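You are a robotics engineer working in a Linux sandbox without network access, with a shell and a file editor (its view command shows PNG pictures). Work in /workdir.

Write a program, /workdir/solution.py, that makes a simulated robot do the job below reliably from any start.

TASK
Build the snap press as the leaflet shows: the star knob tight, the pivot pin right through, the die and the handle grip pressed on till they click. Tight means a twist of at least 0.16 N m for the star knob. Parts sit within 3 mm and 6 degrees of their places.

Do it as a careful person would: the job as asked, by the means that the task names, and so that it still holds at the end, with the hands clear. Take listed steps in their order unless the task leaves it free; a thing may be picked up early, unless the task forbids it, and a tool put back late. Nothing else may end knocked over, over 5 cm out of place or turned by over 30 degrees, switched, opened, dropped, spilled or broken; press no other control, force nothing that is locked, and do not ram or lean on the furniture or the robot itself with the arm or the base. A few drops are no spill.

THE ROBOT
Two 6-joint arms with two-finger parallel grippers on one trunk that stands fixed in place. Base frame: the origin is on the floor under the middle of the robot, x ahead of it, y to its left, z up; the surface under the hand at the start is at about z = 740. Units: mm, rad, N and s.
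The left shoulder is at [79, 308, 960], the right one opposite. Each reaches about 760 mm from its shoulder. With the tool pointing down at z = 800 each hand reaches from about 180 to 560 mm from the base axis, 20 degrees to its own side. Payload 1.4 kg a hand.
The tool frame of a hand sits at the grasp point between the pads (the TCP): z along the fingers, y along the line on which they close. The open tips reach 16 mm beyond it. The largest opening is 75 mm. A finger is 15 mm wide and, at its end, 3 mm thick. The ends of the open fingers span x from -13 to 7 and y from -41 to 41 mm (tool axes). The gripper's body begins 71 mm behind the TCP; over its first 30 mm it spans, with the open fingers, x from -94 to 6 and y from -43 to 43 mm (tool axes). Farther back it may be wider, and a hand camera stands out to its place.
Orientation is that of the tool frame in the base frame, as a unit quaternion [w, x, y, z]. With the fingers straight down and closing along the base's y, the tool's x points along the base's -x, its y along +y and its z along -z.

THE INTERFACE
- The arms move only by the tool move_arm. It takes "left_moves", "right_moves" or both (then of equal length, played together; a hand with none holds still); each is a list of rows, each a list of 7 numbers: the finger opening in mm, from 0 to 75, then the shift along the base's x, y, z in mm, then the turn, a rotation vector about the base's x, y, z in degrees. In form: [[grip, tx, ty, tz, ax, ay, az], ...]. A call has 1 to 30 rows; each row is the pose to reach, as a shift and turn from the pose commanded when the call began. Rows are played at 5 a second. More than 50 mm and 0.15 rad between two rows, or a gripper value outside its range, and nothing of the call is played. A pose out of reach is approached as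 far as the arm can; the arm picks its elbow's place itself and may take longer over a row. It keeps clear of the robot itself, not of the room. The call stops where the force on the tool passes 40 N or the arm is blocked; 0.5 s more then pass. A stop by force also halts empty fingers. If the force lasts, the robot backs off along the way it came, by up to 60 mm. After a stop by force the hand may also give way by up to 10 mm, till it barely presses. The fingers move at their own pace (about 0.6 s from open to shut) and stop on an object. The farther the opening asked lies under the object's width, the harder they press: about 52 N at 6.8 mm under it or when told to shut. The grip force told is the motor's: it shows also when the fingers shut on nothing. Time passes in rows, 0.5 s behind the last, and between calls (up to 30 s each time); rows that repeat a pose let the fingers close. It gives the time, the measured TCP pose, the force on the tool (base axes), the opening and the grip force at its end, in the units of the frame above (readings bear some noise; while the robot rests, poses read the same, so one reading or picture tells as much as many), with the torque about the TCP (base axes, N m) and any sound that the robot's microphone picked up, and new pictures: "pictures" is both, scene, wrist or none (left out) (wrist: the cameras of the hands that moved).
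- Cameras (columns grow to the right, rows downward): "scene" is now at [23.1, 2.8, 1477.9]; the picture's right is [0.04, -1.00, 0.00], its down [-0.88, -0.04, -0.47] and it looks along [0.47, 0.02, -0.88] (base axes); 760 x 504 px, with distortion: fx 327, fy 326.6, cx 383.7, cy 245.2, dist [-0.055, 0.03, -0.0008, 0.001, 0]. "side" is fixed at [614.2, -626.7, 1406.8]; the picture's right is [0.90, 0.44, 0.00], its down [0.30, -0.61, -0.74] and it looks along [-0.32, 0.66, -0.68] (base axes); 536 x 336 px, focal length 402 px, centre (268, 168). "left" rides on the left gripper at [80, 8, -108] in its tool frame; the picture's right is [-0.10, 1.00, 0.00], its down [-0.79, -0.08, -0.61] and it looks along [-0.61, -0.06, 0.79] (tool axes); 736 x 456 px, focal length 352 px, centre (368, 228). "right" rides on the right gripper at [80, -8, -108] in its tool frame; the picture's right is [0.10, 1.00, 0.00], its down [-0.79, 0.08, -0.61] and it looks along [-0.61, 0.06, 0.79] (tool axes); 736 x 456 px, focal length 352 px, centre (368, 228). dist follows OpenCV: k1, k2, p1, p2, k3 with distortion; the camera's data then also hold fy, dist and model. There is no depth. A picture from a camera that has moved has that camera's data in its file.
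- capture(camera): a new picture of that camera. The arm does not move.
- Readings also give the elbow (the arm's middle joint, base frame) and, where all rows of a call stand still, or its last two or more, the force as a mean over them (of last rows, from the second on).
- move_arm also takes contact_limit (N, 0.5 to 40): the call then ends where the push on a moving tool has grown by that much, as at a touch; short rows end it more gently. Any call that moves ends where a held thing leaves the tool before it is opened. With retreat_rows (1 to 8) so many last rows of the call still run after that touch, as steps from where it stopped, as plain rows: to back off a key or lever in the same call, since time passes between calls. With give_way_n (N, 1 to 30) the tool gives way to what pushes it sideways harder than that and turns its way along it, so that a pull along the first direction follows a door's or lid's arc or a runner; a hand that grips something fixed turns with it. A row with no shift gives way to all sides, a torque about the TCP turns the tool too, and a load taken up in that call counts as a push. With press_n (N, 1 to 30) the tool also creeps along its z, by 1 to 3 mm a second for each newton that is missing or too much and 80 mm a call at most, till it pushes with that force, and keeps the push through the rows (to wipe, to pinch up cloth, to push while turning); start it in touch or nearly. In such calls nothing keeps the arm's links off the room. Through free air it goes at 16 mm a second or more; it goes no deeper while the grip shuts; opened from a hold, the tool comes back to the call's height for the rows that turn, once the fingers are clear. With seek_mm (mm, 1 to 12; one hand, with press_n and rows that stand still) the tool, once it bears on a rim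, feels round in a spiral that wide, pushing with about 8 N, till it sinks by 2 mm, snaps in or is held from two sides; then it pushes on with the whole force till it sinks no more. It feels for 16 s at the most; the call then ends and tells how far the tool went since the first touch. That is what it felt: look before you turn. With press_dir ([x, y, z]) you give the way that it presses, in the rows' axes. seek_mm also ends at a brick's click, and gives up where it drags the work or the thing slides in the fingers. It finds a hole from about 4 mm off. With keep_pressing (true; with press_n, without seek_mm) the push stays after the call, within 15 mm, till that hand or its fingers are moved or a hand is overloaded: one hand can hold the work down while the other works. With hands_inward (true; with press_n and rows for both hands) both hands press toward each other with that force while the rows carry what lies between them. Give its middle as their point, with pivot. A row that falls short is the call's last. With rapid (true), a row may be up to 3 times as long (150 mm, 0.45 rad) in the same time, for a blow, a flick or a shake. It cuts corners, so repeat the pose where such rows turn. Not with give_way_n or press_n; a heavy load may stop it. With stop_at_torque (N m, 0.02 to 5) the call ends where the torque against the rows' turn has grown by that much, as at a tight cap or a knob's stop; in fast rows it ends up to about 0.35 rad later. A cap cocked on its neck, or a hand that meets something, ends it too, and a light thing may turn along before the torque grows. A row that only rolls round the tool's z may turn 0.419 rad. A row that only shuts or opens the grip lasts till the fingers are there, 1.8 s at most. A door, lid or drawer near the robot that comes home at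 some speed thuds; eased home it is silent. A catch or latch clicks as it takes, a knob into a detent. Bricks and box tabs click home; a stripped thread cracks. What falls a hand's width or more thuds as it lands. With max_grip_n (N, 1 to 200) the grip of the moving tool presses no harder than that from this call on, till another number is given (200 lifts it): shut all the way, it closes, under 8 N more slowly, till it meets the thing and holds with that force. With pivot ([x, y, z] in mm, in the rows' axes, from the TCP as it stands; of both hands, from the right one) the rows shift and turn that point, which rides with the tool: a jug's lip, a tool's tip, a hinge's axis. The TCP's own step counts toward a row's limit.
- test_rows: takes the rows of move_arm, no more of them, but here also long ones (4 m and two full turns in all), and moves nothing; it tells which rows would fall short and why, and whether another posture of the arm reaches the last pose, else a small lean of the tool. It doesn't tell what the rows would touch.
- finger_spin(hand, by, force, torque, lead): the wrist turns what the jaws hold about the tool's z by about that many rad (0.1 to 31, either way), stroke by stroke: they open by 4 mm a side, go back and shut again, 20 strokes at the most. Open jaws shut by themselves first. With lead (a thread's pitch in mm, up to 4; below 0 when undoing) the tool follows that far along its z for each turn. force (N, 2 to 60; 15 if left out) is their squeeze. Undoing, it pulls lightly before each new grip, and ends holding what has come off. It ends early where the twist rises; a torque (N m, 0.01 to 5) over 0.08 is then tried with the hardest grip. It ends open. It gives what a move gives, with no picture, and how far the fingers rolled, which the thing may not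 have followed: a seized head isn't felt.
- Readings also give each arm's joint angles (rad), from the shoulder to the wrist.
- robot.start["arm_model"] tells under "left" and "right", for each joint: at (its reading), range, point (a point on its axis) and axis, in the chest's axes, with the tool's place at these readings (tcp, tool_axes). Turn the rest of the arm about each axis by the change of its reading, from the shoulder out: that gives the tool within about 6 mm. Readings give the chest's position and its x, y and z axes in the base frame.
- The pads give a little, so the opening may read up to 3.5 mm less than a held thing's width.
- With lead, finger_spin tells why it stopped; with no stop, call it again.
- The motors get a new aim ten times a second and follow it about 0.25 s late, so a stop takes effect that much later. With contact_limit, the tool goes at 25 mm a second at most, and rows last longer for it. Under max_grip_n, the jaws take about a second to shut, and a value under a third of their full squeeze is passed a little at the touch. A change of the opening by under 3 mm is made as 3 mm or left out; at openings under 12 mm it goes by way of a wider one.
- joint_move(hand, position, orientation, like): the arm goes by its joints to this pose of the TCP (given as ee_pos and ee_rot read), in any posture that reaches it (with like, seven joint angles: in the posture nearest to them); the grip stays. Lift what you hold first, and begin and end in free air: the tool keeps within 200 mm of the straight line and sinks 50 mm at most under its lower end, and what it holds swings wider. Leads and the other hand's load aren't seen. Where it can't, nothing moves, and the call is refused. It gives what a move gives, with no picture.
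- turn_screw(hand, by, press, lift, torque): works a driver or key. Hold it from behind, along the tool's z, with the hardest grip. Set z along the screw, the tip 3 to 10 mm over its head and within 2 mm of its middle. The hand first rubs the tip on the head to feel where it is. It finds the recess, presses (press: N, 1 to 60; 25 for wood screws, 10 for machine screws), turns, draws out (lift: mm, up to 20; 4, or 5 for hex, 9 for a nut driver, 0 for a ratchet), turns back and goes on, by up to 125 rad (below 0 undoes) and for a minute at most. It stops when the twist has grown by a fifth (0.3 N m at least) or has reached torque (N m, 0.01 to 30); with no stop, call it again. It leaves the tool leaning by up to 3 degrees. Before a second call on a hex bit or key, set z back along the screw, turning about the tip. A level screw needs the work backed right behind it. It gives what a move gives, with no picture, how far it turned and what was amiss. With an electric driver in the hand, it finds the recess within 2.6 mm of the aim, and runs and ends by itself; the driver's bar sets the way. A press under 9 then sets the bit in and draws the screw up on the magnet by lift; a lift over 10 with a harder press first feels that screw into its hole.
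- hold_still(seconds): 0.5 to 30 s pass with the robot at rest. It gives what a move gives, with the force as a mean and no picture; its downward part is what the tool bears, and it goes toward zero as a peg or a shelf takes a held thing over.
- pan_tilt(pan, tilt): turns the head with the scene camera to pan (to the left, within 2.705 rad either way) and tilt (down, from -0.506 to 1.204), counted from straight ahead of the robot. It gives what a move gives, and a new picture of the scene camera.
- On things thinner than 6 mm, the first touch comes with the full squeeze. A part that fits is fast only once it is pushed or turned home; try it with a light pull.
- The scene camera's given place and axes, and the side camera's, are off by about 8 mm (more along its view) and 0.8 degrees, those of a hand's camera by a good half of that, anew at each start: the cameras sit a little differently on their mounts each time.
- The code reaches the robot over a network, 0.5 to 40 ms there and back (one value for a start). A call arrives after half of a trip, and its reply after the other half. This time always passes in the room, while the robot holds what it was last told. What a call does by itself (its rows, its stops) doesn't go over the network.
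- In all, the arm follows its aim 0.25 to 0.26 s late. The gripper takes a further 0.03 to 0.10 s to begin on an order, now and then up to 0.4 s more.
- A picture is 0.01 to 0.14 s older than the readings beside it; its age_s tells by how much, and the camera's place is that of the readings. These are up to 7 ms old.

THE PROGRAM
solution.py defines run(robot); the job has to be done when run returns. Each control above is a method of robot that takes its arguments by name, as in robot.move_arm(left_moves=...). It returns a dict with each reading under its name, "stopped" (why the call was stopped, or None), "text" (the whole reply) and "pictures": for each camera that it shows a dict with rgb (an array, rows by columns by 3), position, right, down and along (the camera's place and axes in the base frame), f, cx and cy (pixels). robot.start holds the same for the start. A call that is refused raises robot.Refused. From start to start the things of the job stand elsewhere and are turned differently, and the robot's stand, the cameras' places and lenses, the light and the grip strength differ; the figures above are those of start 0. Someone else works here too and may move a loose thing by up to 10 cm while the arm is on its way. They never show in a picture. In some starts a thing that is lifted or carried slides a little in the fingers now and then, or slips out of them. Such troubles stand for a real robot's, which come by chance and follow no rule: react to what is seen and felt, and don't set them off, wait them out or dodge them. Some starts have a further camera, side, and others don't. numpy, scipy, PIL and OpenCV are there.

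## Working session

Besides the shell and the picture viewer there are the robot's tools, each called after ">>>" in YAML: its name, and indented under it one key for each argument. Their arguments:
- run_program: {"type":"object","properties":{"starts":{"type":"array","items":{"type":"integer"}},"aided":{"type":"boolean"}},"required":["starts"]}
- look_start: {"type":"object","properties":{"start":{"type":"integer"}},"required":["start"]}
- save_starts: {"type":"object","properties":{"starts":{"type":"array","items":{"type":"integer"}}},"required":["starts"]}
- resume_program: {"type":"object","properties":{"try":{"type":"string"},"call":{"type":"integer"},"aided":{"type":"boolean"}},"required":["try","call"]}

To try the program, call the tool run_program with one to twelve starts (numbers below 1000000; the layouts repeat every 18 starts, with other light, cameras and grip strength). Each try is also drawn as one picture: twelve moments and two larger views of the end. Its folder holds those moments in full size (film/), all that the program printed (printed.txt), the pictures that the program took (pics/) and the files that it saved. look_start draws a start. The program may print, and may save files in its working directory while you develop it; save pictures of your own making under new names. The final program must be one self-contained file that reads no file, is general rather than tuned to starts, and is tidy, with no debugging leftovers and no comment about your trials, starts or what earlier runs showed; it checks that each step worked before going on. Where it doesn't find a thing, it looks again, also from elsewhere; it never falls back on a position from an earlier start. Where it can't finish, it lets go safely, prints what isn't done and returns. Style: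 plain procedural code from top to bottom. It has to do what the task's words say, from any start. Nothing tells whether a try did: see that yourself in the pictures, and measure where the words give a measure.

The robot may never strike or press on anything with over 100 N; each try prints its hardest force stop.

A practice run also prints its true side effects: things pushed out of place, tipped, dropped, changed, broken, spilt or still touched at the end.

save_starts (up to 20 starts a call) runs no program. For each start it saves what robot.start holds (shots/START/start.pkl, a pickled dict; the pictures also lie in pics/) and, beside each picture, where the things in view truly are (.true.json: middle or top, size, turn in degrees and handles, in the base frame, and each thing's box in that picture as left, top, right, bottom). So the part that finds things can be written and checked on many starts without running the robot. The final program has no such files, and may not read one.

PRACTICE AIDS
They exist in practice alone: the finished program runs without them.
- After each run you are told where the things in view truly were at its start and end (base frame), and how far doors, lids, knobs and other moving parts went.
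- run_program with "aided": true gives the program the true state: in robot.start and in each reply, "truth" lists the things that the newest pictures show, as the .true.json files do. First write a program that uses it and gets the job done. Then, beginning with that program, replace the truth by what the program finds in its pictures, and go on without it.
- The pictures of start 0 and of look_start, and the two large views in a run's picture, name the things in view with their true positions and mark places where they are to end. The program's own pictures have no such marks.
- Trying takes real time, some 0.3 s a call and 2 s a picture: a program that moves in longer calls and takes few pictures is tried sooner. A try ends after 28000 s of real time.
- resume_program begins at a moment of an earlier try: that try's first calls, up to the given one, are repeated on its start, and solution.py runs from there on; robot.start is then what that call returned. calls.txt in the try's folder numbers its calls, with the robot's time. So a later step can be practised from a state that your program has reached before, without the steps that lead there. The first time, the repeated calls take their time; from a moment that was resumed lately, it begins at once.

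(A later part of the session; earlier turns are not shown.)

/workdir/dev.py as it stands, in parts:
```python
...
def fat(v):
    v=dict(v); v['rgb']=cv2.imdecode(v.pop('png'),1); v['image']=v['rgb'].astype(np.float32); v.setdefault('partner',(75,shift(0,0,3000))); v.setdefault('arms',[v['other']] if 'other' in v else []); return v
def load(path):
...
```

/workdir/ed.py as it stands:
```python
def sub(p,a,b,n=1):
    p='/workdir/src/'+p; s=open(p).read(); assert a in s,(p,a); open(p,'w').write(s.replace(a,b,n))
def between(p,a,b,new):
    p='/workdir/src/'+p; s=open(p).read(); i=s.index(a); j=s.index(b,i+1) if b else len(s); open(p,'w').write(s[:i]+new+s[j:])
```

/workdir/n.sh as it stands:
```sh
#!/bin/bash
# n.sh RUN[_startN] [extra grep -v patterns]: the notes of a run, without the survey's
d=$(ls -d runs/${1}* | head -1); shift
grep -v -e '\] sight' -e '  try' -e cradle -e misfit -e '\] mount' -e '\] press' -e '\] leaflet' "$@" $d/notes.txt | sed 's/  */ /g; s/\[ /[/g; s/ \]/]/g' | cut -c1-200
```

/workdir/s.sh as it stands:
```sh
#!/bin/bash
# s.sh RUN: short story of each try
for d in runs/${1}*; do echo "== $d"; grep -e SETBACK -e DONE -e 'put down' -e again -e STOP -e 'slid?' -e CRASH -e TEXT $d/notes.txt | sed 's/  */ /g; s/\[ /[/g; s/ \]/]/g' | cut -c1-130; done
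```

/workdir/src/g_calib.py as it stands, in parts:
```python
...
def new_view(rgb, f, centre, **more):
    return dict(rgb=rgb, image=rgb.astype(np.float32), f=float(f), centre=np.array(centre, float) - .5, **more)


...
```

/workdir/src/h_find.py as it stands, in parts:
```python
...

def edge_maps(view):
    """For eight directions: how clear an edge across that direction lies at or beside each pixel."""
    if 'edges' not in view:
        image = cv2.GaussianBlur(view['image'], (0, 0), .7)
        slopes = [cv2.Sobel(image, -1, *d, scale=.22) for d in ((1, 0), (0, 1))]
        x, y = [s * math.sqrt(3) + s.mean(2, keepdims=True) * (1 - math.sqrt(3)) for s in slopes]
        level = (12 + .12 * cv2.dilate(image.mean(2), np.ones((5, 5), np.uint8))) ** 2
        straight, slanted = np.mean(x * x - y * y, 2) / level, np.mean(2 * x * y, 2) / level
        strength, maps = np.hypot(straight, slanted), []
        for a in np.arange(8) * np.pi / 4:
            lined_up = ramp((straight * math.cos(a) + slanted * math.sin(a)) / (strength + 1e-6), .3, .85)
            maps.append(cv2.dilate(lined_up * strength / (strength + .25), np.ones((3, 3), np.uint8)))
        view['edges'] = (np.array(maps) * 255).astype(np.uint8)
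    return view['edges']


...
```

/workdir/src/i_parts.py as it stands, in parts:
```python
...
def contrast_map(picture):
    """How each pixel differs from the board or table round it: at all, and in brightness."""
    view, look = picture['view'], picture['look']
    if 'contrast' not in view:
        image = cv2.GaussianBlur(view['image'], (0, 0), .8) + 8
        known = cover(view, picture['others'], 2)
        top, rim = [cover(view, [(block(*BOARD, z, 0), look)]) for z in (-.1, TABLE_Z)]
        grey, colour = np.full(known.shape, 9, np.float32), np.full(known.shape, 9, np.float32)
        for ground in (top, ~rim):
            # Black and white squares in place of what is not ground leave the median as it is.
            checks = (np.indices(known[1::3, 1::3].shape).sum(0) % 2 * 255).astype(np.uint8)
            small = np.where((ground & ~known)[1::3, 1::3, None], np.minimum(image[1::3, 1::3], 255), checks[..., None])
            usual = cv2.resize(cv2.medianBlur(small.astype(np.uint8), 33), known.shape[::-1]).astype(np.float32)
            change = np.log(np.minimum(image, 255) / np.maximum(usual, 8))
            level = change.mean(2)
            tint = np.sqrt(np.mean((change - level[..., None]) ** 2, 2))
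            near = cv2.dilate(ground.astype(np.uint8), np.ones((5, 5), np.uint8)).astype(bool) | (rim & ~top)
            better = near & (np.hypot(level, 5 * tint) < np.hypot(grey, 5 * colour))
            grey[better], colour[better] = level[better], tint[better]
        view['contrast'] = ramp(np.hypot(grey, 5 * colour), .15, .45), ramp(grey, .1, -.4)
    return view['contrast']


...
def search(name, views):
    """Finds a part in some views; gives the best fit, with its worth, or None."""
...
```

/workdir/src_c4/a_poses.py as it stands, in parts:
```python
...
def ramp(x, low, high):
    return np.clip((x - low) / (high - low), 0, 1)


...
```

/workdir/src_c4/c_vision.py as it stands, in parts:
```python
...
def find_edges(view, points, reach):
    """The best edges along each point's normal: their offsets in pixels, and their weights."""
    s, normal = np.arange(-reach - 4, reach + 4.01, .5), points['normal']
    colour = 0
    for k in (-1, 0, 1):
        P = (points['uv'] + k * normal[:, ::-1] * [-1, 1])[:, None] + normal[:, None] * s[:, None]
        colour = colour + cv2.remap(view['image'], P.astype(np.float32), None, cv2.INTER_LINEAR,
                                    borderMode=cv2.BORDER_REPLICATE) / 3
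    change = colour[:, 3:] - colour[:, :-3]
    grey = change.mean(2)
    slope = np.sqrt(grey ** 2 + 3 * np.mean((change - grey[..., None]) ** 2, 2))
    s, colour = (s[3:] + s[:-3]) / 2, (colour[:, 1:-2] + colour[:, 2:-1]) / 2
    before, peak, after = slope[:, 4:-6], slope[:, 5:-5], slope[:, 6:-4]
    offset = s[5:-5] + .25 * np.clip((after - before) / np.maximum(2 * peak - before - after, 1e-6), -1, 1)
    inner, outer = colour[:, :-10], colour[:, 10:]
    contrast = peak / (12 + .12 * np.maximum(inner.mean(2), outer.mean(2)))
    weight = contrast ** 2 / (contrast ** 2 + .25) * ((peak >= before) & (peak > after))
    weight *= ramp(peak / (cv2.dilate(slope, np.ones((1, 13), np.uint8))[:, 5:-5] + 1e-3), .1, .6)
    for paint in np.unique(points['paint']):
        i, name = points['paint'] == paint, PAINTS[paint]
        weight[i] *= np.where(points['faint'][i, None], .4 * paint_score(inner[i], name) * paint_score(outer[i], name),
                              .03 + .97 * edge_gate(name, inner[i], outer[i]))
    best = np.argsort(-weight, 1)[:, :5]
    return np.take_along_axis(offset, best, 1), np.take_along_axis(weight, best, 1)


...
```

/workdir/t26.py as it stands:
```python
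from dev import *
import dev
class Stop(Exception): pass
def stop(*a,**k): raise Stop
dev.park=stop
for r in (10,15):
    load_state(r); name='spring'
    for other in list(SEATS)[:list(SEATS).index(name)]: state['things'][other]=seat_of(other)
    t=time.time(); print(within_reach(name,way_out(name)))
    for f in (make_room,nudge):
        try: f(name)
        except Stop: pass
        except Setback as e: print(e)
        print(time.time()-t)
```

>>> run_program:
  starts: [72,73,74,75,78,80,81,82,84,85,87,88]

```text
start 72: the simulator could not run this start; take another

start 73: the simulator could not run this start; take another

start 74: the simulator could not run this start; take another

start 75: the simulator could not run this start; take another

start 78: the simulator could not run this start; take another

start 80: the program ran to its end; ended at 1760 s after 1061 calls; force stops 0; side effects: press pin is still touched; picture: runs/036_start80/film.png
truly, at the start (base frame, mm): press head middle [383.0, -77.0, 792.0], turned -18.0 degrees; return spring middle [331.0, 318.0, 754.0], turned -31.0 degrees; press ram middle [608.0, 286.0, 794.0], turned 141.0 degrees; press lever middle [480.0, -137.0, 769.0], turned 80.0 degrees; pivot pin middle [400.0, -180.0, 767.0], turned -90.0 degrees; lower die middle [430.0, 429.0, 761.0], turned -153.0 degrees; star knob middle [426.0, -1.0, 760.0], turned 22.0 degrees; handle grip middle [485.0, 320.0, 766.0], turned 177.0 degrees; snap press work board middle [485.0, 100.0, 759.0], turned -90.0 degrees; snap press base middle [535.0, 102.0, 814.0], turned -90.0 degrees
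truly, at the end (base frame, mm): press head middle [534.0, 88.0, 877.0], turned -91.0 degrees; return spring middle [535.0, 138.0, 873.0], turned 64.0 degrees; press ram middle [535.0, 139.0, 849.0], turned 36.0 degrees; press lever middle [534.0, 156.0, 906.0], turned 88.0 degrees; pivot pin middle [234.0, -465.0, 1009.0], turned -133.0 degrees; lower die middle [535.0, 139.0, 779.0], turned -165.0 degrees; star knob middle [533.0, 39.0, 876.0], turned 10.0 degrees; handle grip middle [485.0, 319.0, 766.0], turned 177.0 degrees; coiled strap middle [411.0, 681.0, 749.0], turned 90.0 degrees; folded orange pouch middle [510.0, 665.0, 749.0], turned -96.0 degrees
truly, parts that move: pink mailer right inner wall turns from 90 (shut) to 0 (open) degrees: 0 at the start, 0 to 0 on the way, 0 at the end; pink mailer right wall top turns from 90 (shut) to 0 (open) degrees: 0 at the start, 0 to 0 on the way, 0 at the end; pink mailer right outer wall turns from 90 (shut) to 0 (open) degrees: -0 at the start, -0 to -0 on the way, -0 at the end; pink mailer right back ear turns from 90 (shut) to 0 (open) degrees: 0 at the start, 0 to 0 on the way, 0 at the end; pink mailer right front ear turns from 90 (shut) to 0 (open) degrees: -0 at the start, -0 to -0 on the way, -0 at the end
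Setback: the knob is not home
Setback: the spring does not go in
Setback: something is in the way of the right hand
Setback: there is no place to put the pin down
Setback: there is no place to put the pin down
Setback: there is no place to put the pin down
Setback: there is no place to put the pin down
Setback: there is no place to put the pin down
Setback: there is no place to put the pin down
Setback: there is no place to put the pin down
Setback: there is no place to put the pin down
Setback: there is no place to put the pin down
Setback: there is no place to put the pin down
Setback: there is no place to put the pin down
Setback: there is no place to put the pin down
Setback: there is no place to put the pin down
Setback: there is no place to put the pin down
Setback: there is no place to put the pin down
Setback: there is no place to put the pin down
Setback: there is no place to put the pin down
Setback: there is no place to put the pin down
Setback: there is no place to put the pin down
Setback: there is no place to put the pin down
Setback: there is no place to put the pin down
Setback: there is no place to put the pin down
Setback: there is no place to put the pin down
Setback: there is no place to put the pin down
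Setback: there is no place to put the pin down
Setback: there is no place to put the pin down
Setback: there is no place to put the pin down
Setback: there is no place to put the pin down
Setback: there is no place to put the pin down
Setback: there is no place to put the pin down
Setback: there is no place to put the pin down
Not done: lever, pin, grip

start 81: the simulator could not run this start; take another

start 82: the simulator could not run this start; take another

start 84: the simulator could not run this start; take another

start 85: the simulator could not run this start; take another

start 87: the simulator could not run this start; take another

start 88: the simulator could not run this start; take another
```

```bash
cd /workdir; ls -d runs/036*; for d in runs/036*; do echo $d $(ls $d | wc -l); done; df -h /workdir /tmp | tail -2; du -sh runs; free -m | head -2; ./s.sh 036_start80 | grep -v 'no place' | head -40
```

```text
runs/036_start72
runs/036_start73
runs/036_start74
runs/036_start75
runs/036_start78
runs/036_start80
runs/036_start81
runs/036_start82
runs/036_start84
runs/036_start85
runs/036_start87
runs/036_start88
runs/036_start72 5
runs/036_start73 5
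runs/036_start74 5
runs/036_start75 5
runs/036_start78 5
runs/036_start80 195
runs/036_start81 5
runs/036_start82 6
runs/036_start84 5
runs/036_start85 5
runs/036_start87 5
runs/036_start88 5
/dev/vda        252G  5.1G   77G   7% /
/dev/vda        252G  5.1G   77G   7% /
3.5G	runs
               total        used        free      shared  buff/cache   available
Mem:            3984         264        3808          13          70        3720
== runs/036_start80
[109 101] TEXT ['heard: snap'] {}
[116 102] DONE die k023@174 [0.3 0.6 -0.2 3.1 -1.4 -0.] True
[126 106] slid? 0.39 0.39 [0.5 0. 0.1 -0.2 0.8 -0.]
[129 109] slid? 0.38 0.39 [0.5 0. -0.1 -0.2 0.6 -0.]
[134 110] slid? 0.39 0.39 [0.5 0. -0.1 -0.2 0.7 -0.]
[134 111] slid? 0.38 0.38 [0.5 0. -0.1 -0.2 0.7 -0.]
[135 113] slid? 0.38 0.37 [0.5 0. -0.1 -0.2 0.6 0.]
[135 114] slid? 0.38 0.39 [0.5 0. -0.1 -0.2 0.6 0.]
[152 117] slid? 0.36 0.36 [0.6 -0. -0.3 -0.2 0.7 0.]
[155 118] DONE head k040@233 [-0.8 -1.1 0.7 -0.9 -0.1 -0.2] False
[472 140] SETBACK the knob is not home k056@573
[563 145] DONE knob k059@673 [-2.4 -0.9 0.7 -0.4 1.5 -0.] False
[636 157] slid? 0.58 0.67 [-3.2 0.5 5.5 -0.1 0.5 -0.1]
[668 164] SETBACK the spring does not go in k091@818
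[694 168] slid? 0.57 0.69 [-3.2 0.5 5.6 -0.1 0.3 -0.1]
[697 169] DONE spring k102@861 [-0.5 0.5 -0.7 -0.1 0.9 -0.] False
[749 176] DONE ram k119@933 [0.2 0.9 0.1 0.5 -0.2 0.] False
[792 185] DONE lever k132@992 [-0.5 1.5 -0. -0.7 -0.8 0.2] False
[802 188] slid? 0.46 0.76 [-4.1 0.1 5.6 -0.1 16.3 -0.]
[803 189] slid? 0.58 0.64 [0.1 0.1 -2.2 -0.1 4.4 -0.1]
[832 196] SETBACK something is in the way of the right hand k156@1058
```

```bash
cd /workdir && ls -la runs/036_start72 runs/036_start82 | head -30; for d in runs/036*; do echo "$d calls $(wc -l < $d/calls.txt) pics $(ls $d/pics | wc -l) last: $(tail -1 $d/calls.txt | cut -c1-80) | $(tail -2 $d/printed.txt | tr '\n' ' ' | cut -c1-100)"; done
```

```text
runs/036_start72:
total 148
drwxr-xr-x  4 agent agent   4096 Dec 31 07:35 .
drwxr-xr-x 71 agent agent   4096 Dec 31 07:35 ..
drwxr-xr-x  2 agent agent   4096 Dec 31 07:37 .link
-rw-r--r--  1 agent agent   3035 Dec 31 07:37 notes.txt
drwxr-xr-x  2 agent agent   4096 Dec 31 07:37 pics
-rw-r--r--  1 agent agent      0 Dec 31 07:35 printed.txt
-rw-r--r--  1 agent agent 118751 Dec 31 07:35 solution.py
-rw-r--r--  1 agent agent  12016 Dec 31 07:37 trace.pkl

runs/036_start82:
total 12736
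drwxr-xr-x  4 agent agent     4096 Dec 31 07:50 .
drwxr-xr-x 71 agent agent     4096 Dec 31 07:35 ..
drwxr-xr-x  2 agent agent     4096 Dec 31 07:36 .link
-rw-r--r--  1 agent agent 12883250 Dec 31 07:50 k001_survey.pkl
-rw-r--r--  1 agent agent     5940 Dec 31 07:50 notes.txt
drwxr-xr-x  2 agent agent     4096 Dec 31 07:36 pics
-rw-r--r--  1 agent agent        0 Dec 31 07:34 printed.txt
-rw-r--r--  1 agent agent   118751 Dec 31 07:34 solution.py
-rw-r--r--  1 agent agent    12016 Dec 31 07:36 trace.pkl
runs/036_start72 calls  pics 62 last:  | 
runs/036_start73 calls  pics 62 last:  | 
runs/036_start74 calls  pics 62 last:  | 
runs/036_start75 calls  pics 62 last:  | 
runs/036_start78 calls  pics 62 last:  | 
runs/036_start80 calls 1061 pics 460 last: 1061 1759.7 s move_arm | Setback: there is no place to put the pin down Not done: lever, pin, grip 
runs/036_start81 calls  pics 62 last:  | 
runs/036_start82 calls  pics 62 last:  | 
runs/036_start84 calls  pics 62 last:  | 
runs/036_start85 calls  pics 62 last:  | 
runs/036_start87 calls  pics 62 last:  | 
runs/036_start88 calls  pics 62 last:  | bash: runs/036_start72/calls.txt: No such file or directory
tail: cannot open 'runs/036_start72/calls.txt' for reading: No such file or directory
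bash: runs/036_start73/calls.txt: No such file or directory
tail: cannot open 'runs/036_start73/calls.txt' for reading: No such file or directory
bash: runs/036_start74/calls.txt: No such file or directory
tail: cannot open 'runs/036_start74/calls.txt' for reading: No such file or directory
bash: runs/036_start75/calls.txt: No such file or directory
tail: cannot open 'runs/036_start75/calls.txt' for reading: No such file or directory
bash: runs/036_start78/calls.txt: No such file or directory
tail: cannot open 'runs/036_start78/calls.txt' for reading: No such file or directory
bash: runs/036_start81/calls.txt: No such file or directory
tail: cannot open 'runs/036_start81/calls.txt' for reading: No such file or directory
bash: runs/036_start82/calls.txt: No such file or directory
tail: cannot open 'runs/036_start82/calls.txt' for reading: No such file or directory
bash: runs/036_start84/calls.txt: No such file or directory
tail: cannot open 'runs/036_start84/calls.txt' for reading: No such file or directory
bash: runs/036_start85/calls.txt: No such file or directory
tail: cannot open 'runs/036_start85/calls.txt' for reading: No such file or directory
bash: runs/036_start87/calls.txt: No such file or directory
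tail: cannot open 'runs/036_start87/calls.txt' for reading: No such file or directory
bash: runs/036_start88/calls.txt: No such file or directory
tail: cannot open 'runs/036_start88/calls.txt' for reading: No such file or directory
```

```bash
cd /workdir && ./n.sh 036_start80 -e feed -e anchor | sed -n '/DONE lever/,/k157/p'; ./n.sh 036_start80 -e feed -e anchor | grep -e firm -e 'stroke' -e 'not home' -e 'measure knob' | tail -n +8 | awk 'NR<3 || NR>32' | cut -c1-140
```

```text
[792 185] DONE lever k132@992 [-0.5 1.5 -0. -0.7 -0.8 0.2] False
[792 187] plan pin right direct score 0.5 start 0.79 goal 1.0 sure 0.63 w 15.0 lean 38.5 best [0.84 1.] [1. 1.]
[795 187] last look pin k133@996 0.51 33 [-0.29 -0.15 0.19]
[801 188] at grasp [-1.2 0.6 0.7 0.1 -0.2 0.1] [-0.8 0.6 0.2] 14.4
[802 188] slid? 0.46 0.76 [-4.1 0.1 5.6 -0.1 16.3 -0.]
[802 188] hold pin k134@1004 w 14.4 score 0.76 24 [0. 0. -0. 0. 0. -0.] F [-0.1 -0.2 -2.]
[803 189] slid? 0.58 0.64 [0.1 0.1 -2.2 -0.1 4.4 -0.1]
[803 189] hold pin k135@1006 w 14.4 score 0.58 21 [-0.2 -0. -0.6 0. -0. 0.] F [-0.3 0.1 0.3]
[805 190] watch [-63.16 224.88 -76.01] own [-186.26 -10.41 -2.9] 286
[807 190] hold pin k136@1012 w 14.4 score 0.59 21 [-0.3 -0. -0.6 0. -0. 0.] F [1.1 2.5 0.1]
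[807 191] measure pin k137@1013 0.22 [22, 49] [0.73 0.01] by [-0. 1.1 -0.3 0.5 0.6 0.] seat [-0.1 0.2 60. 0.9 0.1 -0.] sd [1.53 0.74 1.22]
[808 191] hold pin k138@1015 w 14.4 score 0.58 21 [-0.3 -0. -0.6 0. -0. 0.] F [-0.8 -1.2 -1.5]
[808 191] measure pin k139@1016 0.22 [22, 51] [0.71 0.02] by [2.2 1.6 -1.5 0.2 -0.1 0.1] seat [1.7 1.6 57.3 0.5 -0.6 -0.] sd [1.43 0.74 0.71]
[808 191] hold pin k140@1017 w 14.4 score 0.58 22 [-0.2 -0. -0.7 0. -0. 0.] F [-0.8 -1.2 -1.5]
[808 191] measure pin k141@1018 0.22 [22, 51] [0.7 0.03] by [2.4 1.6 -1.3 0.3 -0.2 0.1] seat [1.8 1.6 57.5 0.5 -0.7 -0.] sd [1.4 0.74 0.7]
[808 191] hold pin k142@1019 w 14.4 score 0.58 21 [-0.3 -0. -0.6 0. -0. 0.] F [-0.8 -1.2 -1.5]
[808 192] measure pin k143@1020 0.22 [22, 49] [0.7 0.01] by [2. 1.6 -1.5 0.2 0.1 0.1] seat [1.4 1.5 57.5 0.5 -0.4 -0.] sd [1.46 0.74 0.71]
[813 192] hold pin k144@1026 w 14.4 score 0.56 21 [-0.3 -0. -0.5 0. -0.1 0.] F [0.6 1. -0.2]
[813 192] measure pin k145@1027 0.23 [21, 47] [0.67 0.05] by [0.6 0.8 -0.2 0.3 -0.2 0.1] seat [0.9 0.4 46.2 0.2 0.1 -0.] sd [1.45 0.73 0.72]
[813 192] hold pin k146@1028 w 14.4 score 0.58 21 [-0.3 -0. -0.6 0. -0. 0.] F [0.6 1. -0.2]
[813 193] measure pin k147@1029 0.24 [21, 49] [0.72 0.05] by [0.7 0.8 -0.4 0.3 -0.2 0.1] seat [1. 0.4 46. 0.2 0.1 -0.] sd [1.46 0.73 0.62]
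[813 193] hold pin k148@1030 w 14.4 score 0.58 21 [-0.3 -0. -0.6 0. -0. 0.] F [0.6 1. -0.2]
[813 193] measure pin k149@1031 0.24 [21, 48] [0.71 0.06] by [0.5 0.8 -0.5 0.2 0. 0.1] seat [0.9 0.4 45.9 0.2 0.3 -0.] sd [1.44 0.73 0.6]
[813 193] hold pin k150@1032 w 14.4 score 0.57 21 [-0.3 -0. -0.6 0. -0. 0.] F [0.6 1. -0.2]
[813 193] measure pin k151@1033 0.24 [21, 49] [0.71 0.06] by [0.9 0.8 -0.4 0.3 -0.2 0.] seat [1.2 0.4 46. 0.2 0. -0.] sd [1.47 0.73 0.62]
[813 193] hold pin k152@1034 w 14.4 score 0.57 21 [-0.3 -0. -0.6 0. -0. 0.] F [0.6 1. -0.2]
[815 195] watch [22.83 20.08 167.01] own [-62.29 225.29 -73.91] 309
[815 195] measure pin k153@1039 0.29 [22, 48, 55] [0.66 0.06 0.35] by [-0.7 0.2 0.7 -0.3 0.7 0.1] seat [0.4 0. 46.6 -0.7 1. 0.] sd [1.3 0.59 0.54]
[828 195] eased [9.7 4.3 9.3 -0. -1.1 -0.8] [0.5 -1.01 1.6]
[828 195] hold pin k154@1053 w 14.4 score 0.61 22 [-0.3 0. -0.7 -0. -0.3 -0.] F [-1.6 -1. 0.5]
[828 196] measure pin k155@1054 0.31 [20, 44] [0.73 0.15] by [1.5 1.7 0.1 0.8 -0.7 -0.2] seat [11.3 6.1 9.1 1. -1.6 -0.] sd [1.7 0.58 1.03]
[830 196] bears right [-5.6 0.4 -0.8 -0.1 -1. 0.7] [0.3 0. 1.3]
[832 196] SETBACK something is in the way of the right hand k156@1058
[832 196] SETBACK there is no place to put the pin down k157@1058
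[203 137] stroke 7.17 0.07 31.2 [-0.8 -0.1 -2.6 0.1 0.4 0.6]
[208 137] stroke 7.0 0.1 31.2 [3. 0.3 -1.8 -0.1 -0.6 0.4]
[363 138] stroke 1.62 0.1 31.2 [3.3 -0.8 3.4 -0.1 -1.1 0.5]
[368 138] stroke 1.45 0.11 31.5 [3.8 -0.3 1. -0.1 -1. 0.7]
[373 138] stroke 1.27 0.08 31.2 [3.9 -0.5 0.3 -0.1 -0.9 0.5]
[378 138] stroke 1.1 0.05 31.2 [4.1 -0.5 1.4 -0.3 -0.9 0.5]
[383 138] stroke 0.92 0.05 31.5 [3.9 -0.6 1.2 -0.2 -1.1 0.7]
[388 138] stroke 0.75 0.06 31.2 [2.4 -0.9 0.3 -0.2 -0.5 0.6]
[393 138] stroke 0.58 0.02 31.2 [2.9 -0.7 0.4 -0.2 -0.7 0.6]
[398 139] stroke 0.4 0.01 31.2 [3.2 -2.3 2.5 -0.1 -1.1 0.7]
[403 139] stroke 0.23 0.13 31.2 [3. -0. 1.7 -0.2 -0.6 0.8]
[408 139] stroke 0.06 0.09 31.2 [3.5 -0.3 -0.9 -0.1 -0.7 0.5]
[413 139] stroke -0.12 0.05 31.2 [2.6 -0.8 -1. -0.2 -0.7 0.9]
[418 139] stroke -0.29 0.09 31.2 [3.8 -0.6 1.3 -0.2 -0.9 0.9]
[423 139] stroke -0.46 0.07 31.2 [3.9 -0.9 2.5 -0.4 -1.3 0.8]
[428 139] stroke -0.64 0.09 31.2 [3.4 -2.7 -0.6 -0.2 -0.7 0.6]
[433 139] stroke -0.81 -0.02 31.2 [3. -2.9 1.2 -0.2 -1.1 0.4]
[438 139] stroke -0.99 0.06 32.7 [8.2 -1.2 0.8 -0.8 -1.9 0.7]
[443 139] stroke -1.16 0.11 33.3 [2.2 -0.2 1.5 -0.2 -0.7 1.1]
[448 139] stroke -1.33 0.15 33.3 [-0.9 -0.3 1.1 -0.3 0.1 1.2]
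[453 139] firm 93.13 0.23 [2. 0.4 0.1 -0.5 -0.6 0.9]
[454 139] firm 92.13 0.23 [2.3 0.5 0.4 -0.5 -0.9 1.4]
[455 139] firm 91.13 0.12 [2.6 0.7 0.2 -0.5 -1. 1.4]
[456 139] firm 90.13 0.08 [2.6 0.5 0.2 -0.4 -1.2 1.4]
[457 139] firm 87.63 0.14 [2. 0.4 -0. -0.2 -1.2 1.4]
[458 139] firm 86.63 0.08 [2. 0.6 -0.1 -0.1 -0.9 1.2]
[459 139] firm 84.13 0.01 [1. -0.8 -0.4 -0.3 -1. 1.]
[460 139] firm 81.63 0.13 [3.4 0.5 0.7 -0.3 -0.9 0.7]
[461 139] firm 80.63 0.13 [2.6 -0.1 0. -0.3 -0.8 1.2]
[462 139] firm 79.63 0.26 [2.6 0.1 0.2 -0.4 -1. 1.5]
[463 139] firm 78.63 0.3 [2. -0.7 -0.2 -0.4 -1.1 1.6]
[464 139] firm 77.63 0.6 [3. 0.2 0.2 -0.7 -1.4 1.9]
[464 139] stroke -1.51 0.68 30.6 [3. 0.2 0.2 -0.7 -1.4 1.9]
[472 140] measure knob k055@573 0.56 [98, 128] [0.55 0.59] by [0.2 -1.9 3.2 -0.9 0.1 -6.3] seat [0.2 -1.9 3.2 -0.9 0.1 0.] sd [0.52 0.71 0.9
[472 140] SETBACK the knob is not home k056@573
[476 142] measure knob k057@581 0.56 [110, 130] [0.55 0.59] by [-0.3 1.1 -2.7 0.3 0.4 -3.1] seat [-0. -0.8 0.5 -0.5 0.4 -0.] sd [0.45 0.46 0
[476 142] strokes right [95.67 45.67] 55.0
[482 142] stroke 0.48 0.11 32.7 [7.8 -0.1 -0.7 -1. -1.9 1.]
[487 142] stroke 0.31 0.16 33.3 [0.4 0. -2. -0.3 -0.3 1.1]
[492 143] stroke 0.14 0.11 33.3 [-2.6 -0.6 0.1 -0.3 0.5 0.8]
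[497 143] stroke -0.04 0.17 33.3 [0.9 -0.1 -0.1 -0.2 -0.4 0.8]
[502 143] stroke -0.21 0.15 33.3 [0.5 -0.4 -2.6 -0.4 -0.5 0.9]
[507 143] stroke -0.38 0.1 33.3 [-3.8 0.2 -1.5 -0.2 0.6 1.]
[512 143] stroke -0.56 0.07 32.7 [6.6 -0.4 -0.1 -0.7 -1.7 0.5]
[517 143] stroke -0.73 0.13 33.3 [0.6 -0.1 -0.3 -0.3 -0.6 1.]
[522 143] stroke -0.91 0.17 33.3 [-1.7 0.6 -2. -0.3 0.2 0.8]
[527 143] stroke -1.08 0.16 33.3 [-2.3 0.2 -2.8 -0.2 0.4 1.1]
[532 143] stroke -1.25 0.17 33.3 [-3.1 0.1 -2.6 -0.2 0.5 1.2]
[537 143] stroke -1.43 0.06 32.4 [9.6 -0.6 -1.8 -1. -2.2 0.7]
[542 143] firm 93.17 0.15 [2.3 0.6 0.6 -0.8 -0.5 1.]
[543 143] firm 92.17 0.11 [2.5 0.7 0.5 -0.8 -0.7 1.5]
[544 143] firm 91.17 0.16 [2.5 1.2 0.5 -0.6 -0.7 1.6]
[545 143] firm 90.17 0.12 [2.6 1.2 0.5 -0.5 -0.8 1.2]
[546 143] firm 89.17 0.25 [2.2 1.2 0.5 -0.6 -0.8 1.1]
[547 143] firm 88.17 0.08 [1.7 1.3 0.5 -0.5 -0.7 0.9]
[548 143] firm 85.67 0.28 [1.7 1. 0.7 -0.6 -1.3 1.4]
[549 143] firm 84.67 0.34 [1.6 1.1 0.6 -0.5 -1.2 1.8]
[550 143] firm 83.67 0.33 [1.5 0.8 0.2 -0.6 -1.4 1.8]
[551 143] firm 82.67 -0.13 [2.1 0.6 0.5 -0.4 -1.1 1.6]
[552 143] firm 80.17 0.13 [2.3 0.4 0.6 -0.3 -1.2 1.1]
[553 143] firm 79.17 0.4 [2.6 1. 1.1 -0.5 -1.3 1.5]
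[554 143] firm 78.17 0.37 [2.3 0.7 0.6 -0.6 -1.4 1.6]
[555 143] firm 77.17 0.57 [2.5 0.8 0.4 -0.9 -1.4 2.]
[555 143] stroke -1.6 0.65 30.6 [2.5 0.8 0.4 -0.9 -1.4 2.]
[563 145] measure knob k058@673 0.53 [86, 117] [0.51 0.56] by [-2.4 -0.8 0.7 -0.4 1.5 -4.] seat [-2.4 -0.8 0.7 -0.3 1.5 -0.] sd [0.71 0.51 0
```

```bash
cd /workdir && python3 - <<'E'
from ed import *
import re
sub('g_calib.py',"image=rgb.astype(np.float32), ","")
sub('c_vision.py',"    colour = 0\n","    image, colour = view['rgb'].astype(np.float32), 0\n")
sub('c_vision.py',"""cv2.remap(view['image'], P.astype(np.float32), None, cv2.INTER_LINEAR,
                                    borderMode=cv2.BORDER_REPLICATE) / 3""","cv2.remap(image, P.astype(np.float32), None, cv2.INTER_LINEAR, borderMode=cv2.BORDER_REPLICATE) / 3")
sub('h_find.py',"def edge_maps(view):","""def smoothed(view, sigma=.8):
    return cv2.GaussianBlur(view['rgb'].astype(np.float32), (0, 0), sigma)


def edge_maps(view):""")
sub('h_find.py',"cv2.GaussianBlur(view['image'], (0, 0), .7)","smoothed(view, .7)")
sub('h_find.py',"cv2.GaussianBlur(view['image'], (0, 0), .8)","smoothed(view)")
sub('i_parts.py',"cv2.GaussianBlur(view['image'], (0, 0), .8)","smoothed(view)",5)
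sub('i_parts.py',"view['contrast'] = ramp(np.hypot(grey, 5 * colour), .15, .45), ramp(grey, .1, -.4)","view['contrast'] = np.array([ramp(np.hypot(grey, 5 * colour), .15, .45), ramp(grey, .1, -.4)], np.float16)")
s=open('dev.py').read().replace(" v['image']=v['rgb'].astype(np.float32);",""); open('dev.py','w').write(s)
E
grep -n "'image'" src/*.py | cut -c1-80; python3 t26.py | tail -3; python3 vk.py 036_start80 133,134,135,137,153,155 pin; rm -rf runs/036_start7? runs/036_start8[124578]
```

```text
src/y_debug.py:20:    v = {k: x for k, x in view.items() if isinstance(k, str) a
knob peak MB 377 now 377 25
plan die peak MB 383 now 383 28
plan head peak MB 385 now 385 29
```

View /workdir/v/a.png

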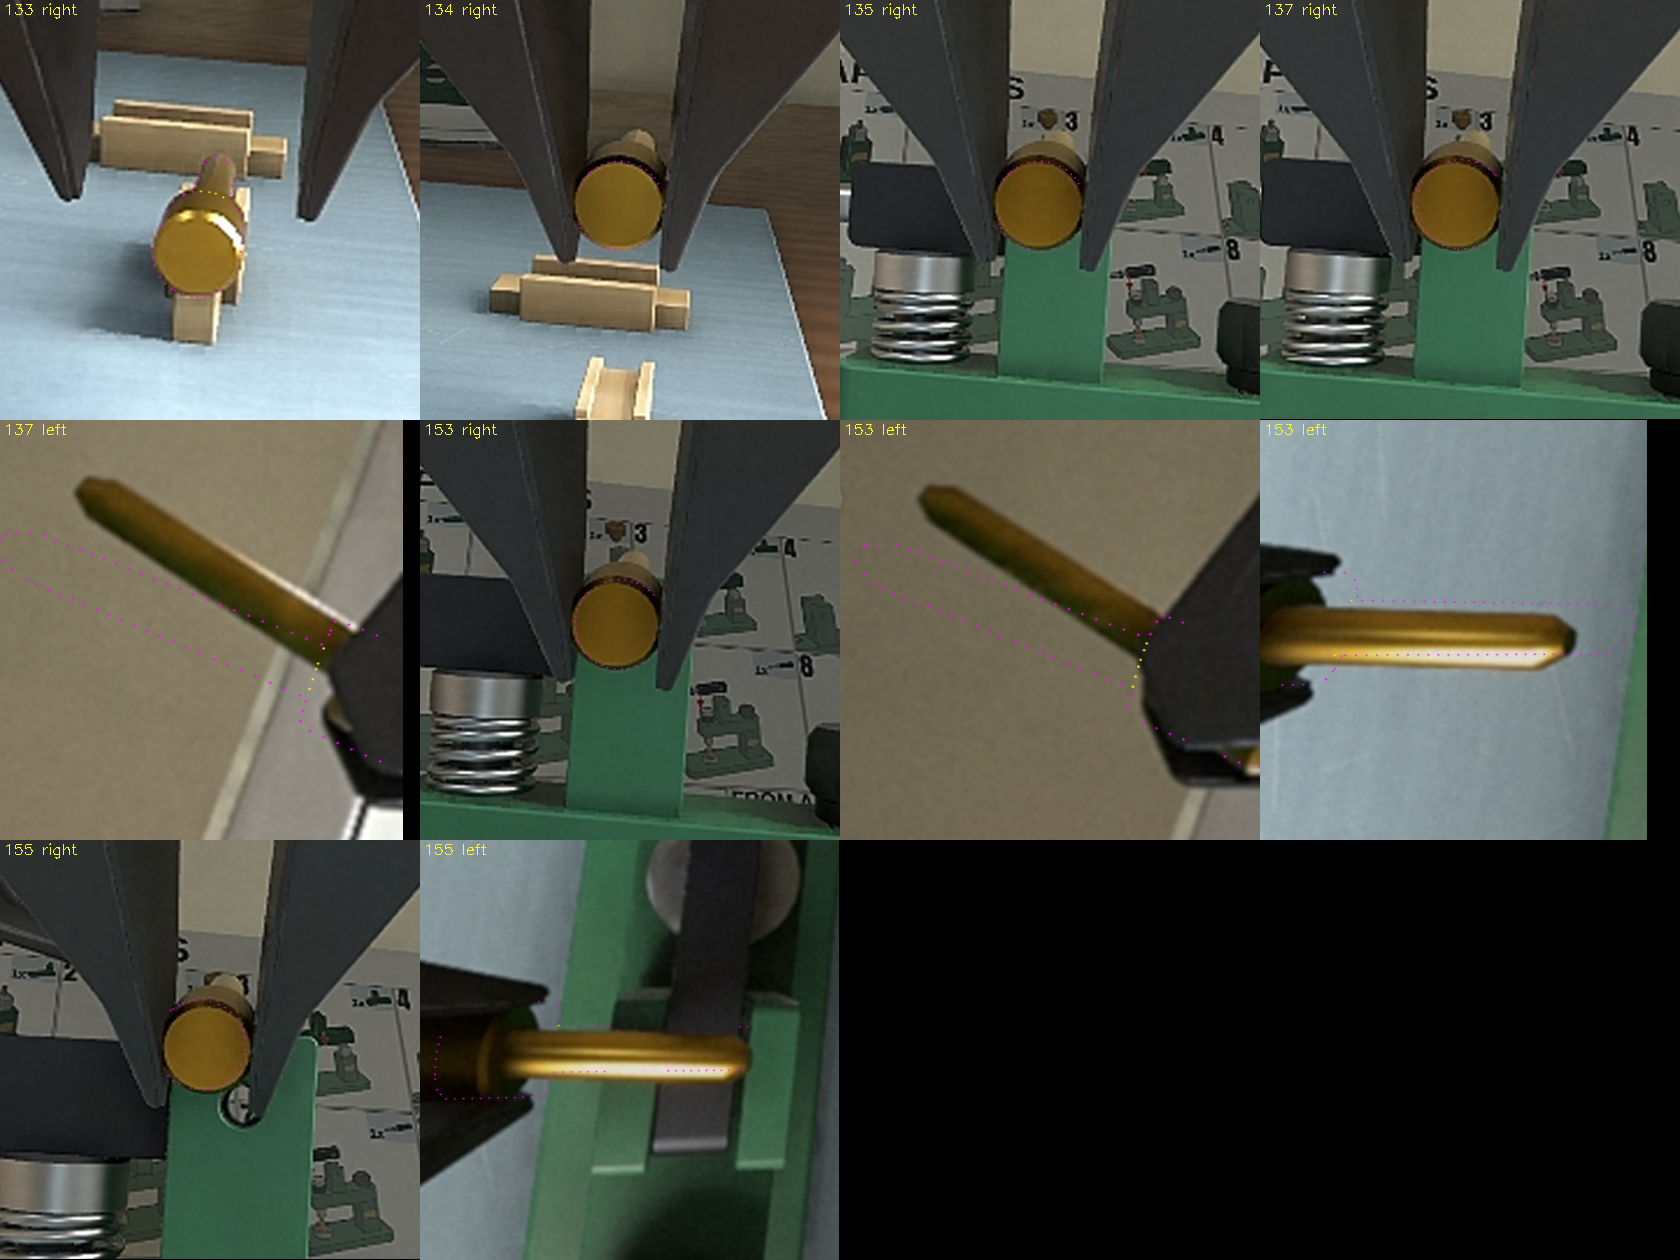

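```bash
cd /workdir && cat > t27.py <<'E'
import re,glob,collections,numpy as np,sys
np.set_printoptions(precision=2,suppress=True)
D=collections.defaultdict(list)
for f in glob.glob('runs/0[23]*/notes.txt'):
    if int(f[5:8])<int(sys.argv[1]): continue
    for l in open(f):
        m=re.search(r'measure (\w+) (k\d+)\S* (\S+) \[([\d, ]+)\] \[([^\]]*)\]',l)
        if m:
            c=[int(x) for x in m[4].split(',') if int(x)]; s=[float(x) for x in m[5].split()]
            w=min([b for a,b in zip(c,s) if a>=15],default=1); D[m[1]].append((w,float(m[3]),f[5:16]+m[2]))
for k,v in D.items():
    v.sort(); print(k,len(v),np.percentile([x[0] for x in v],[5,10,25,50]),[(x[0],x[2]) for x in v if '036' not in x[2] or k!='pin'][:5])
E
python3 t27.py 26; ./n.sh 036_start80 -e feed -e anchor | sed -n '/plan spring/,/DONE spring/p' | grep -v hold | cut -c1-150
```

```text
die 54 [0.43 0.45 0.49 0.56] [(0.24, '033_start43k020'), (0.4, '032_start40k016'), (0.41, '032_start43k008'), (0.44, '036_start80k020'), (0.44, '032_start43k010')]
head 45 [0.38 0.38 0.4  0.49] [(0.31, '033_start58k028'), (0.36, '033_start58k026'), (0.38, '036_start80k038'), (0.38, '033_start58k024'), (0.38, '036_start80k034')]
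knob 61 [0.45 0.48 0.51 0.55] [(0.11, '032_start41k039'), (0.17, '032_start43k039'), (0.45, '032_start43k045'), (0.45, '032_start41k060'), (0.45, '032_start43k047')]
spring 43 [0.38 0.4  0.43 0.5 ] [(0.25, '036_start80k094'), (0.34, '036_start80k086'), (0.38, '036_start80k066'), (0.38, '036_start80k096'), (0.4, '036_start80k088')]
ram 20 [0.55 0.57 0.61 0.66] [(0.19, '036_start80k115'), (0.57, '036_start80k107'), (0.57, '033_start43k100'), (0.58, '036_start80k109'), (0.59, '036_start80k111')]
lever 35 [0.44 0.55 0.61 0.67] [(0.26, '033_start43k113'), (0.28, '033_start43k111'), (0.51, '036_start80k131'), (0.53, '033_start58k108'), (0.58, '036_start80k130')]
pin 30 [0.01 0.03 0.06 0.35] [(0.14, '033_start58k120'), (0.25, '033_start43k158'), (0.25, '033_start58k121'), (0.26, '026_start22k090'), (0.34, '033_start43k159')]
grip 39 [0.52 0.55 0.58 0.64] [(0.23, '033_start43k173'), (0.38, '030_start22k104'), (0.54, '028_start22k098'), (0.54, '028_start22k108'), (0.55, '030_start22k098')]
[563 148] plan spring left direct score 0.68 start 1.0 goal 0.95 sure 0.72 w 28.0 lean 13.36 best [1. 0.15] [1. 0.]
[566 148] last look spring k060@677 0.48 46 [-0.11 -0.71 0.04]
[572 148] at grasp [1. -0.8 1. -0.1 0.2 0.] [-0.7 -0.1 0.] 27.9
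[577 150] watch [-134.68 -71.98 -30.25] own [-0.54 -6.72 152.23] 915
[581 151] measure spring k064@697 0.49 [52, 31] [0.5 0.55] by [-0.6 0.2 1.2 -0.9 -0.1 0.4] seat [-1.4 -1.8 27.2 -0.9 -0.3 -0.] sd [0.46 0.78 0.4]
[583 151] measure spring k066@701 0.48 [52, 52] [0.62 0.38] by [0.7 0.2 -1.8 0.3 0.3 0.1] seat [0.5 0.8 12.7 -0.2 -0.1 -0.] sd [0.42 0.68 0.36]
[585 152] measure spring k068@705 0.48 [50, 51] [0.59 0.41] by [0.4 -0.4 -0.4 0.2 0. -0.] seat [0.2 0.8 12.9 -0.2 0.4 -0.] sd [0.42 0.68 0.37]
[587 153] watch [-159.99 89.34 -28.06] own [-140.29 -72.39 -33.46] 861
[587 153] measure spring k070@711 0.47 [52, 51, 24] [0.5 0.42 0.59] by [0.6 -0.6 2.5 -0.3 -0.9 -0.] seat [1.1 1.4 15.2 0.8 -0.1 0.] sd [0.27 0.43 0.26
[616 154] eased [-2.2 -2.5 5.8 0.5 1. -0.3] [-0.48 5.9 0.23]
[616 154] measure spring k072@742 0.56 [53, 13] [0.62 0.47] by [-0.7 -0.1 -4. 1. 0.8 0.2] seat [2.7 -3. 1.9 -1.8 1.2 -0.] sd [0.32 0.35 0.54]
[620 155] measure spring k074@748 0.55 [53, 28] [0.65 0.43] by [1.2 0.2 0.3 -0.5 -0.5 -0.2] seat [-0.4 1.6 13.7 0.5 -0.5 0.] sd [0.53 0.8 0.41]
[622 156] watch [-95.34 -55.26 130.49] own [-161.8 89.52 -24.85] 885
[622 157] measure spring k076@754 0.52 [51, 28, 45] [0.55 0.44 0.57] by [0.7 0.8 -0.4 0.2 0.1 0.] seat [-0.7 2.3 14.2 0.3 -0.4 -0.] sd [0.26 0.34 0.31
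[636 157] eased [-1.3 1.4 3.4 0.4 0.3 -0.] [-0.2 0.6 0.1]
[636 157] slid? 0.58 0.67 [-3.2 0.5 5.5 -0.1 0.5 -0.1]
[636 158] measure spring k078@770 0.6 [50, 44] [0.66 0.6] by [-0.1 -0.6 -0.5 -0.1 0.3 -0.] seat [-0.8 -1.3 2.8 -0.6 0.4 0.] sd [0.39 0.5 0.67]
[638 158] measure spring k080@774 0.62 [51, 46] [0.64 0.65] by [0.1 0.5 0.1 0.1 0.1 -0.] seat [-0.4 1.1 13.8 0.2 0.1 0.] sd [0.37 0.52 0.65]
[640 160] watch [-148.12 68.33 -49.76] own [-98.04 -56.01 131.87] 831
[640 160] measure spring k082@780 0.58 [50, 46, 32] [0.66 0.59 0.5] by [-0.7 0.6 0.2 0. -0.5 0.1] seat [-0.8 0.2 14.5 0.7 -0.1 0.] sd [0.25 0.33 0.29]
[652 160] eased [-0.5 0.7 7.3 0.3 0.2 -0.] [0.31 2.3 -0.5]
[652 161] measure spring k084@794 0.71 [51, 20] [0.8 0.64] by [-0. -1.1 -2. -0. 0.3 -0.] seat [0. -0.5 5.1 -0.6 0.2 -0.] sd [0.46 0.74 0.73]
[654 161] measure spring k086@798 0.58 [51, 36] [0.8 0.34] by [-0.1 0.5 0.5 -0.1 0.2 0.1] seat [-0.4 0.5 14.6 -0.1 0.2 0.] sd [0.48 0.78 0.43]
[656 163] watch [-121.86 -75.59 11.88] own [-153.14 67.64 -51.19] 890
[656 163] measure spring k088@804 0.53 [51, 35, 54] [0.75 0.47 0.4] by [0.4 -1.2 0.5 1. -0.4 -0.] seat [0.9 0.8 15.9 0.3 1.1 0.] sd [0.24 0.4 0.22]
[667 163] eased [-0.7 -1.7 5.1 -0.2 0.2 0.1] [-0.1 1.5 -0.4]
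[667 164] measure spring k090@817 0.66 [51, 36] [0.79 0.53] by [-1. 1. 0.2 -0.9 0.1 0.1] seat [0.7 -1.7 5.1 -0.2 -1.1 0.] sd [0.6 0.7 0.28]
[668 164] SETBACK the spring does not go in k091@818
[671 165] watch [-139.72 -76.73 -22.41] own [-0.78 -8.78 156.01] 848
[675 165] measure spring k094@829 0.54 [51, 41] [0.83 0.25] by [-0.4 0. -0.1 -0. 0.3 -0.1] seat [-0.2 0.1 24.7 -0.2 0.2 -0.] sd [0.51 0.72 0.42]
[678 166] measure spring k096@834 0.57 [51, 49] [0.8 0.38] by [0.5 0.1 0.1 -0.2 0. 0.1] seat [0.5 0.5 15.1 -0.1 -0.7 -0.] sd [0.47 0.69 0.38]
[680 167] watch [41.53 -132.46 138.3] own [-144.16 -77.83 -32.33] 867
[680 168] measure spring k098@840 0.55 [51, 50, 30] [0.73 0.4 0.57] by [0.8 -1.1 1.4 0.6 -0.3 -0.] seat [1.5 1.5 15.9 0.3 -0.3 -0.] sd [0.32 0.31 0.31
[694 168] eased [-1.3 0.5 -1.4 0.2 0.6 0.1] [0.27 1.7 0.1]
[694 168] slid? 0.57 0.69 [-3.2 0.5 5.6 -0.1 0.3 -0.1]
[694 168] measure spring k100@856 0.6 [51, 20] [0.65 0.6] by [0.7 -0.7 0.2 -0.3 0.1 -0.1] seat [0.3 -0.7 -1.4 -0.9 -0.1 0.] sd [0.86 0.41 0.82]
[697 169] measure spring k101@861 0.79 [46, 26] [0.88 0.76] by [0.4 1.1 0.1 0.2 0.1 0.] seat [-0.5 -0.5 -0.7 -0.9 -0.1 -0.] sd [0.68 0.38 0.64]
[697 169] DONE spring k102@861 [-0.5 0.5 -0.7 -0.1 0.9 -0.] False
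```

```bash
cd /workdir && ./n.sh 036_start80 -e anchor | sed -n '/k070@/,/k078@/p' | grep -e feed -e eased | cut -d' ' -f3-5,9-15,17-20| cut -c1-90; for r in 033_start43 033_start58; do ./n.sh $r -e anchor | sed -n '/plan spring/,/DONE spring/p' | grep -e eased ; done; python3 vk.py 036_start80 72,78,84,101 spring
```

```text
feed [1.4 -1.2 0.] trails 6.76 f -2.4 F [0.51 -1.09] w 27.9 19
feed [1.1 -0.2 0.1] trails 2.7 f -0.8 F [-0.11 0.59] w 27.9 19
feed [1.2 0.4 0.1] trails 0.78 f -0.8 F [-0.61 0.69] w 27.9 19
feed [-0.2 0.5 0.1] trails 2.06 f -0.8 F [0.59 1.2] w 27.9 19
feed [0.4 -0.7 0.1] trails 3.83 f -0.8 F [-0.01 0.29] w 27.9 19
feed [-0.2 -0.3 0.1] trails 3.83 f -0.36 F [-0.61 1.39] w 27.9 19
feed [-1.3 -0.3 -0.3] trails 3.83 f 0.63 F [-0. 1.61] w 27.9 19
feed [-1.4 -0.4 -0.3] trails 3.83 f 1.59 F [0.68 3.8] w 27.9 19
feed [-1.4 -0.4 -0.3] trails 3.83 f 1.41 F [0.5 2.21] w 27.9 18
feed [-1.5 -0.4 -0.4] trails 3.83 f 2.18 F [-0.12 4.31] w 27.9 18
feed [-1.3 -0.3 -0.3] trails 3.83 f 2.52 F [0.29 3.11] w 27.9 17
feed [-1.3 -0.7 -0.4] trails 3.83 f 2.45 F [-0.43 3.88] w 27.9 16
feed [-2.3 -0.3 -0.4] trails 3.83 f 2.48 F [0.78 3.3] w 27.9 15
feed [-2.5 -0.1 -0.4] trails 3.83 f 2.38 F [-0.02 3.1] w 27.9 14
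feed [-2.5 0.1 -0.4] trails 3.83 f 2.27 F [0.49 2.31] w 27.9 13
feed [-2.3 -0.9 -0.3] trails 3.83 f 2.52 F [0.48 2.59] w 27.9 12
feed [-1.4 -1.3 -0.3] trails 3.83 f 2.43 F [0.77 2.48] w 27.9 11
feed [-1.6 -1.1 -0.5] trails 3.83 f 2.31 F [0.38 3.49] w 27.9 10
feed [-1.5 -1.1 -0.4] trails 3.83 f 2.52 F [0.87 3.79] w 27.9 9
feed [-1.7 -0.8 -0.3] trails 3.83 f 2.45 F [-0.31 1.49] w 27.9 8
feed [-1.7 -0.6 -0.1] trails 3.83 f 2.44 F [-0.4 3.12] w 27.9 7
feed [-2.8 -0.6 -0.2] trails 3.83 f 2.51 F [0.76 4.28] w 27.9 6
feed [-2.8 -0.5 -0.1] trails 3.83 f 2.4 F [0.09 3.3] w 27.9 5
feed [-2.9 -0.4 0.] trails 3.83 f 2.34 F [2. 1.62] w 27.9 4
feed [-2.9 -0.3 0.] trails 3.83 f 2.21 F [1. 2.32] w 27.9 3
feed [-3.3 -1.5 0.1] trails 3.83 f 2.1 F [-0.18 2.34] w 27.9 2
feed [-3. -1.7 -0.] trails 3.83 f 2.24 F [-0.3 2.11] w 27.9 1
feed [-2.2 -2. -0.1] trails 3.83 f 2.21 F [-0.29 3.64] w 27.9 0
eased [-2.2 -2.5 -0.3] [-0.48 5.9 0.23]
feed [2.3 0.7 -0.] trails 0.3 f -2.4 F [0.2 0.] w 27.9 19
feed [1.9 0.4 0.1] trails 0.3 f -1.45 F [-0.18 -0.8] w 27.9 19
feed [0.6 -1.4 0.1] trails 0.3 f 0.14 F [-0.3 0.4] w 27.9 19
feed [1.1 -1. 0.1] trails 0.3 f 0.11 F [1. 0.2] w 27.9 19
feed [0.9 -0.2 0.2] trails 2.43 f -0.75 F [0.5 0.4] w 27.9 19
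feed [-0.4 -0.9 -0.] trails 2.69 f -0.8 F [-0.3 -0.4] w 27.9 19
feed [-1.1 -1.3 -0.] trails 4.37 f -0.8 F [0.69 -0.2] w 27.9 19
feed [-0.8 0.6 -0.] trails 4.37 f -1.0 F [0.19 0.4] w 27.9 19
feed [-0.8 -0.1 -0.] trails 4.37 f -0.44 F [0.8 0.9] w 27.9 19
feed [-0.4 0.2 0.] trails 4.37 f -0.54 F [-0.2 1.] w 27.9 19
feed [-0.6 0.2 0.] trails 4.37 f 0.34 F [0.59 1.5] w 27.9 19
feed [-0.8 0.3 0.] trails 4.37 f 1.21 F [-0.11 2.5] w 27.9 19
feed [-1.1 0.2 -0.] trails 4.37 f 2.07 F [0.29 3.1] w 27.9 19
eased [-1.3 1.4 -0.] [-0.2 0.6 0.1]
[569 72] eased [-1.9 -0.8 4.4 0.6 0. -0.2] [0.12 2.4 -0.39]
[586 74] eased [-0.4 -0.6 5.5 -0.3 0.1 -0.1] [0.7 -1.8 -0.5]
[615 76] eased [-0.3 0.2 -0.2 -0.1 0.4 0.] [0.6 0.5 0.5]
[476 90] eased [-0.7 -2.3 4.7 0.2 0.3 -0.4] [-0.07 0.53 0.4]
[495 92] eased [-0.5 0.6 0.1 0.1 0.2 -0.2] [1.36 0.08 0.4]
```

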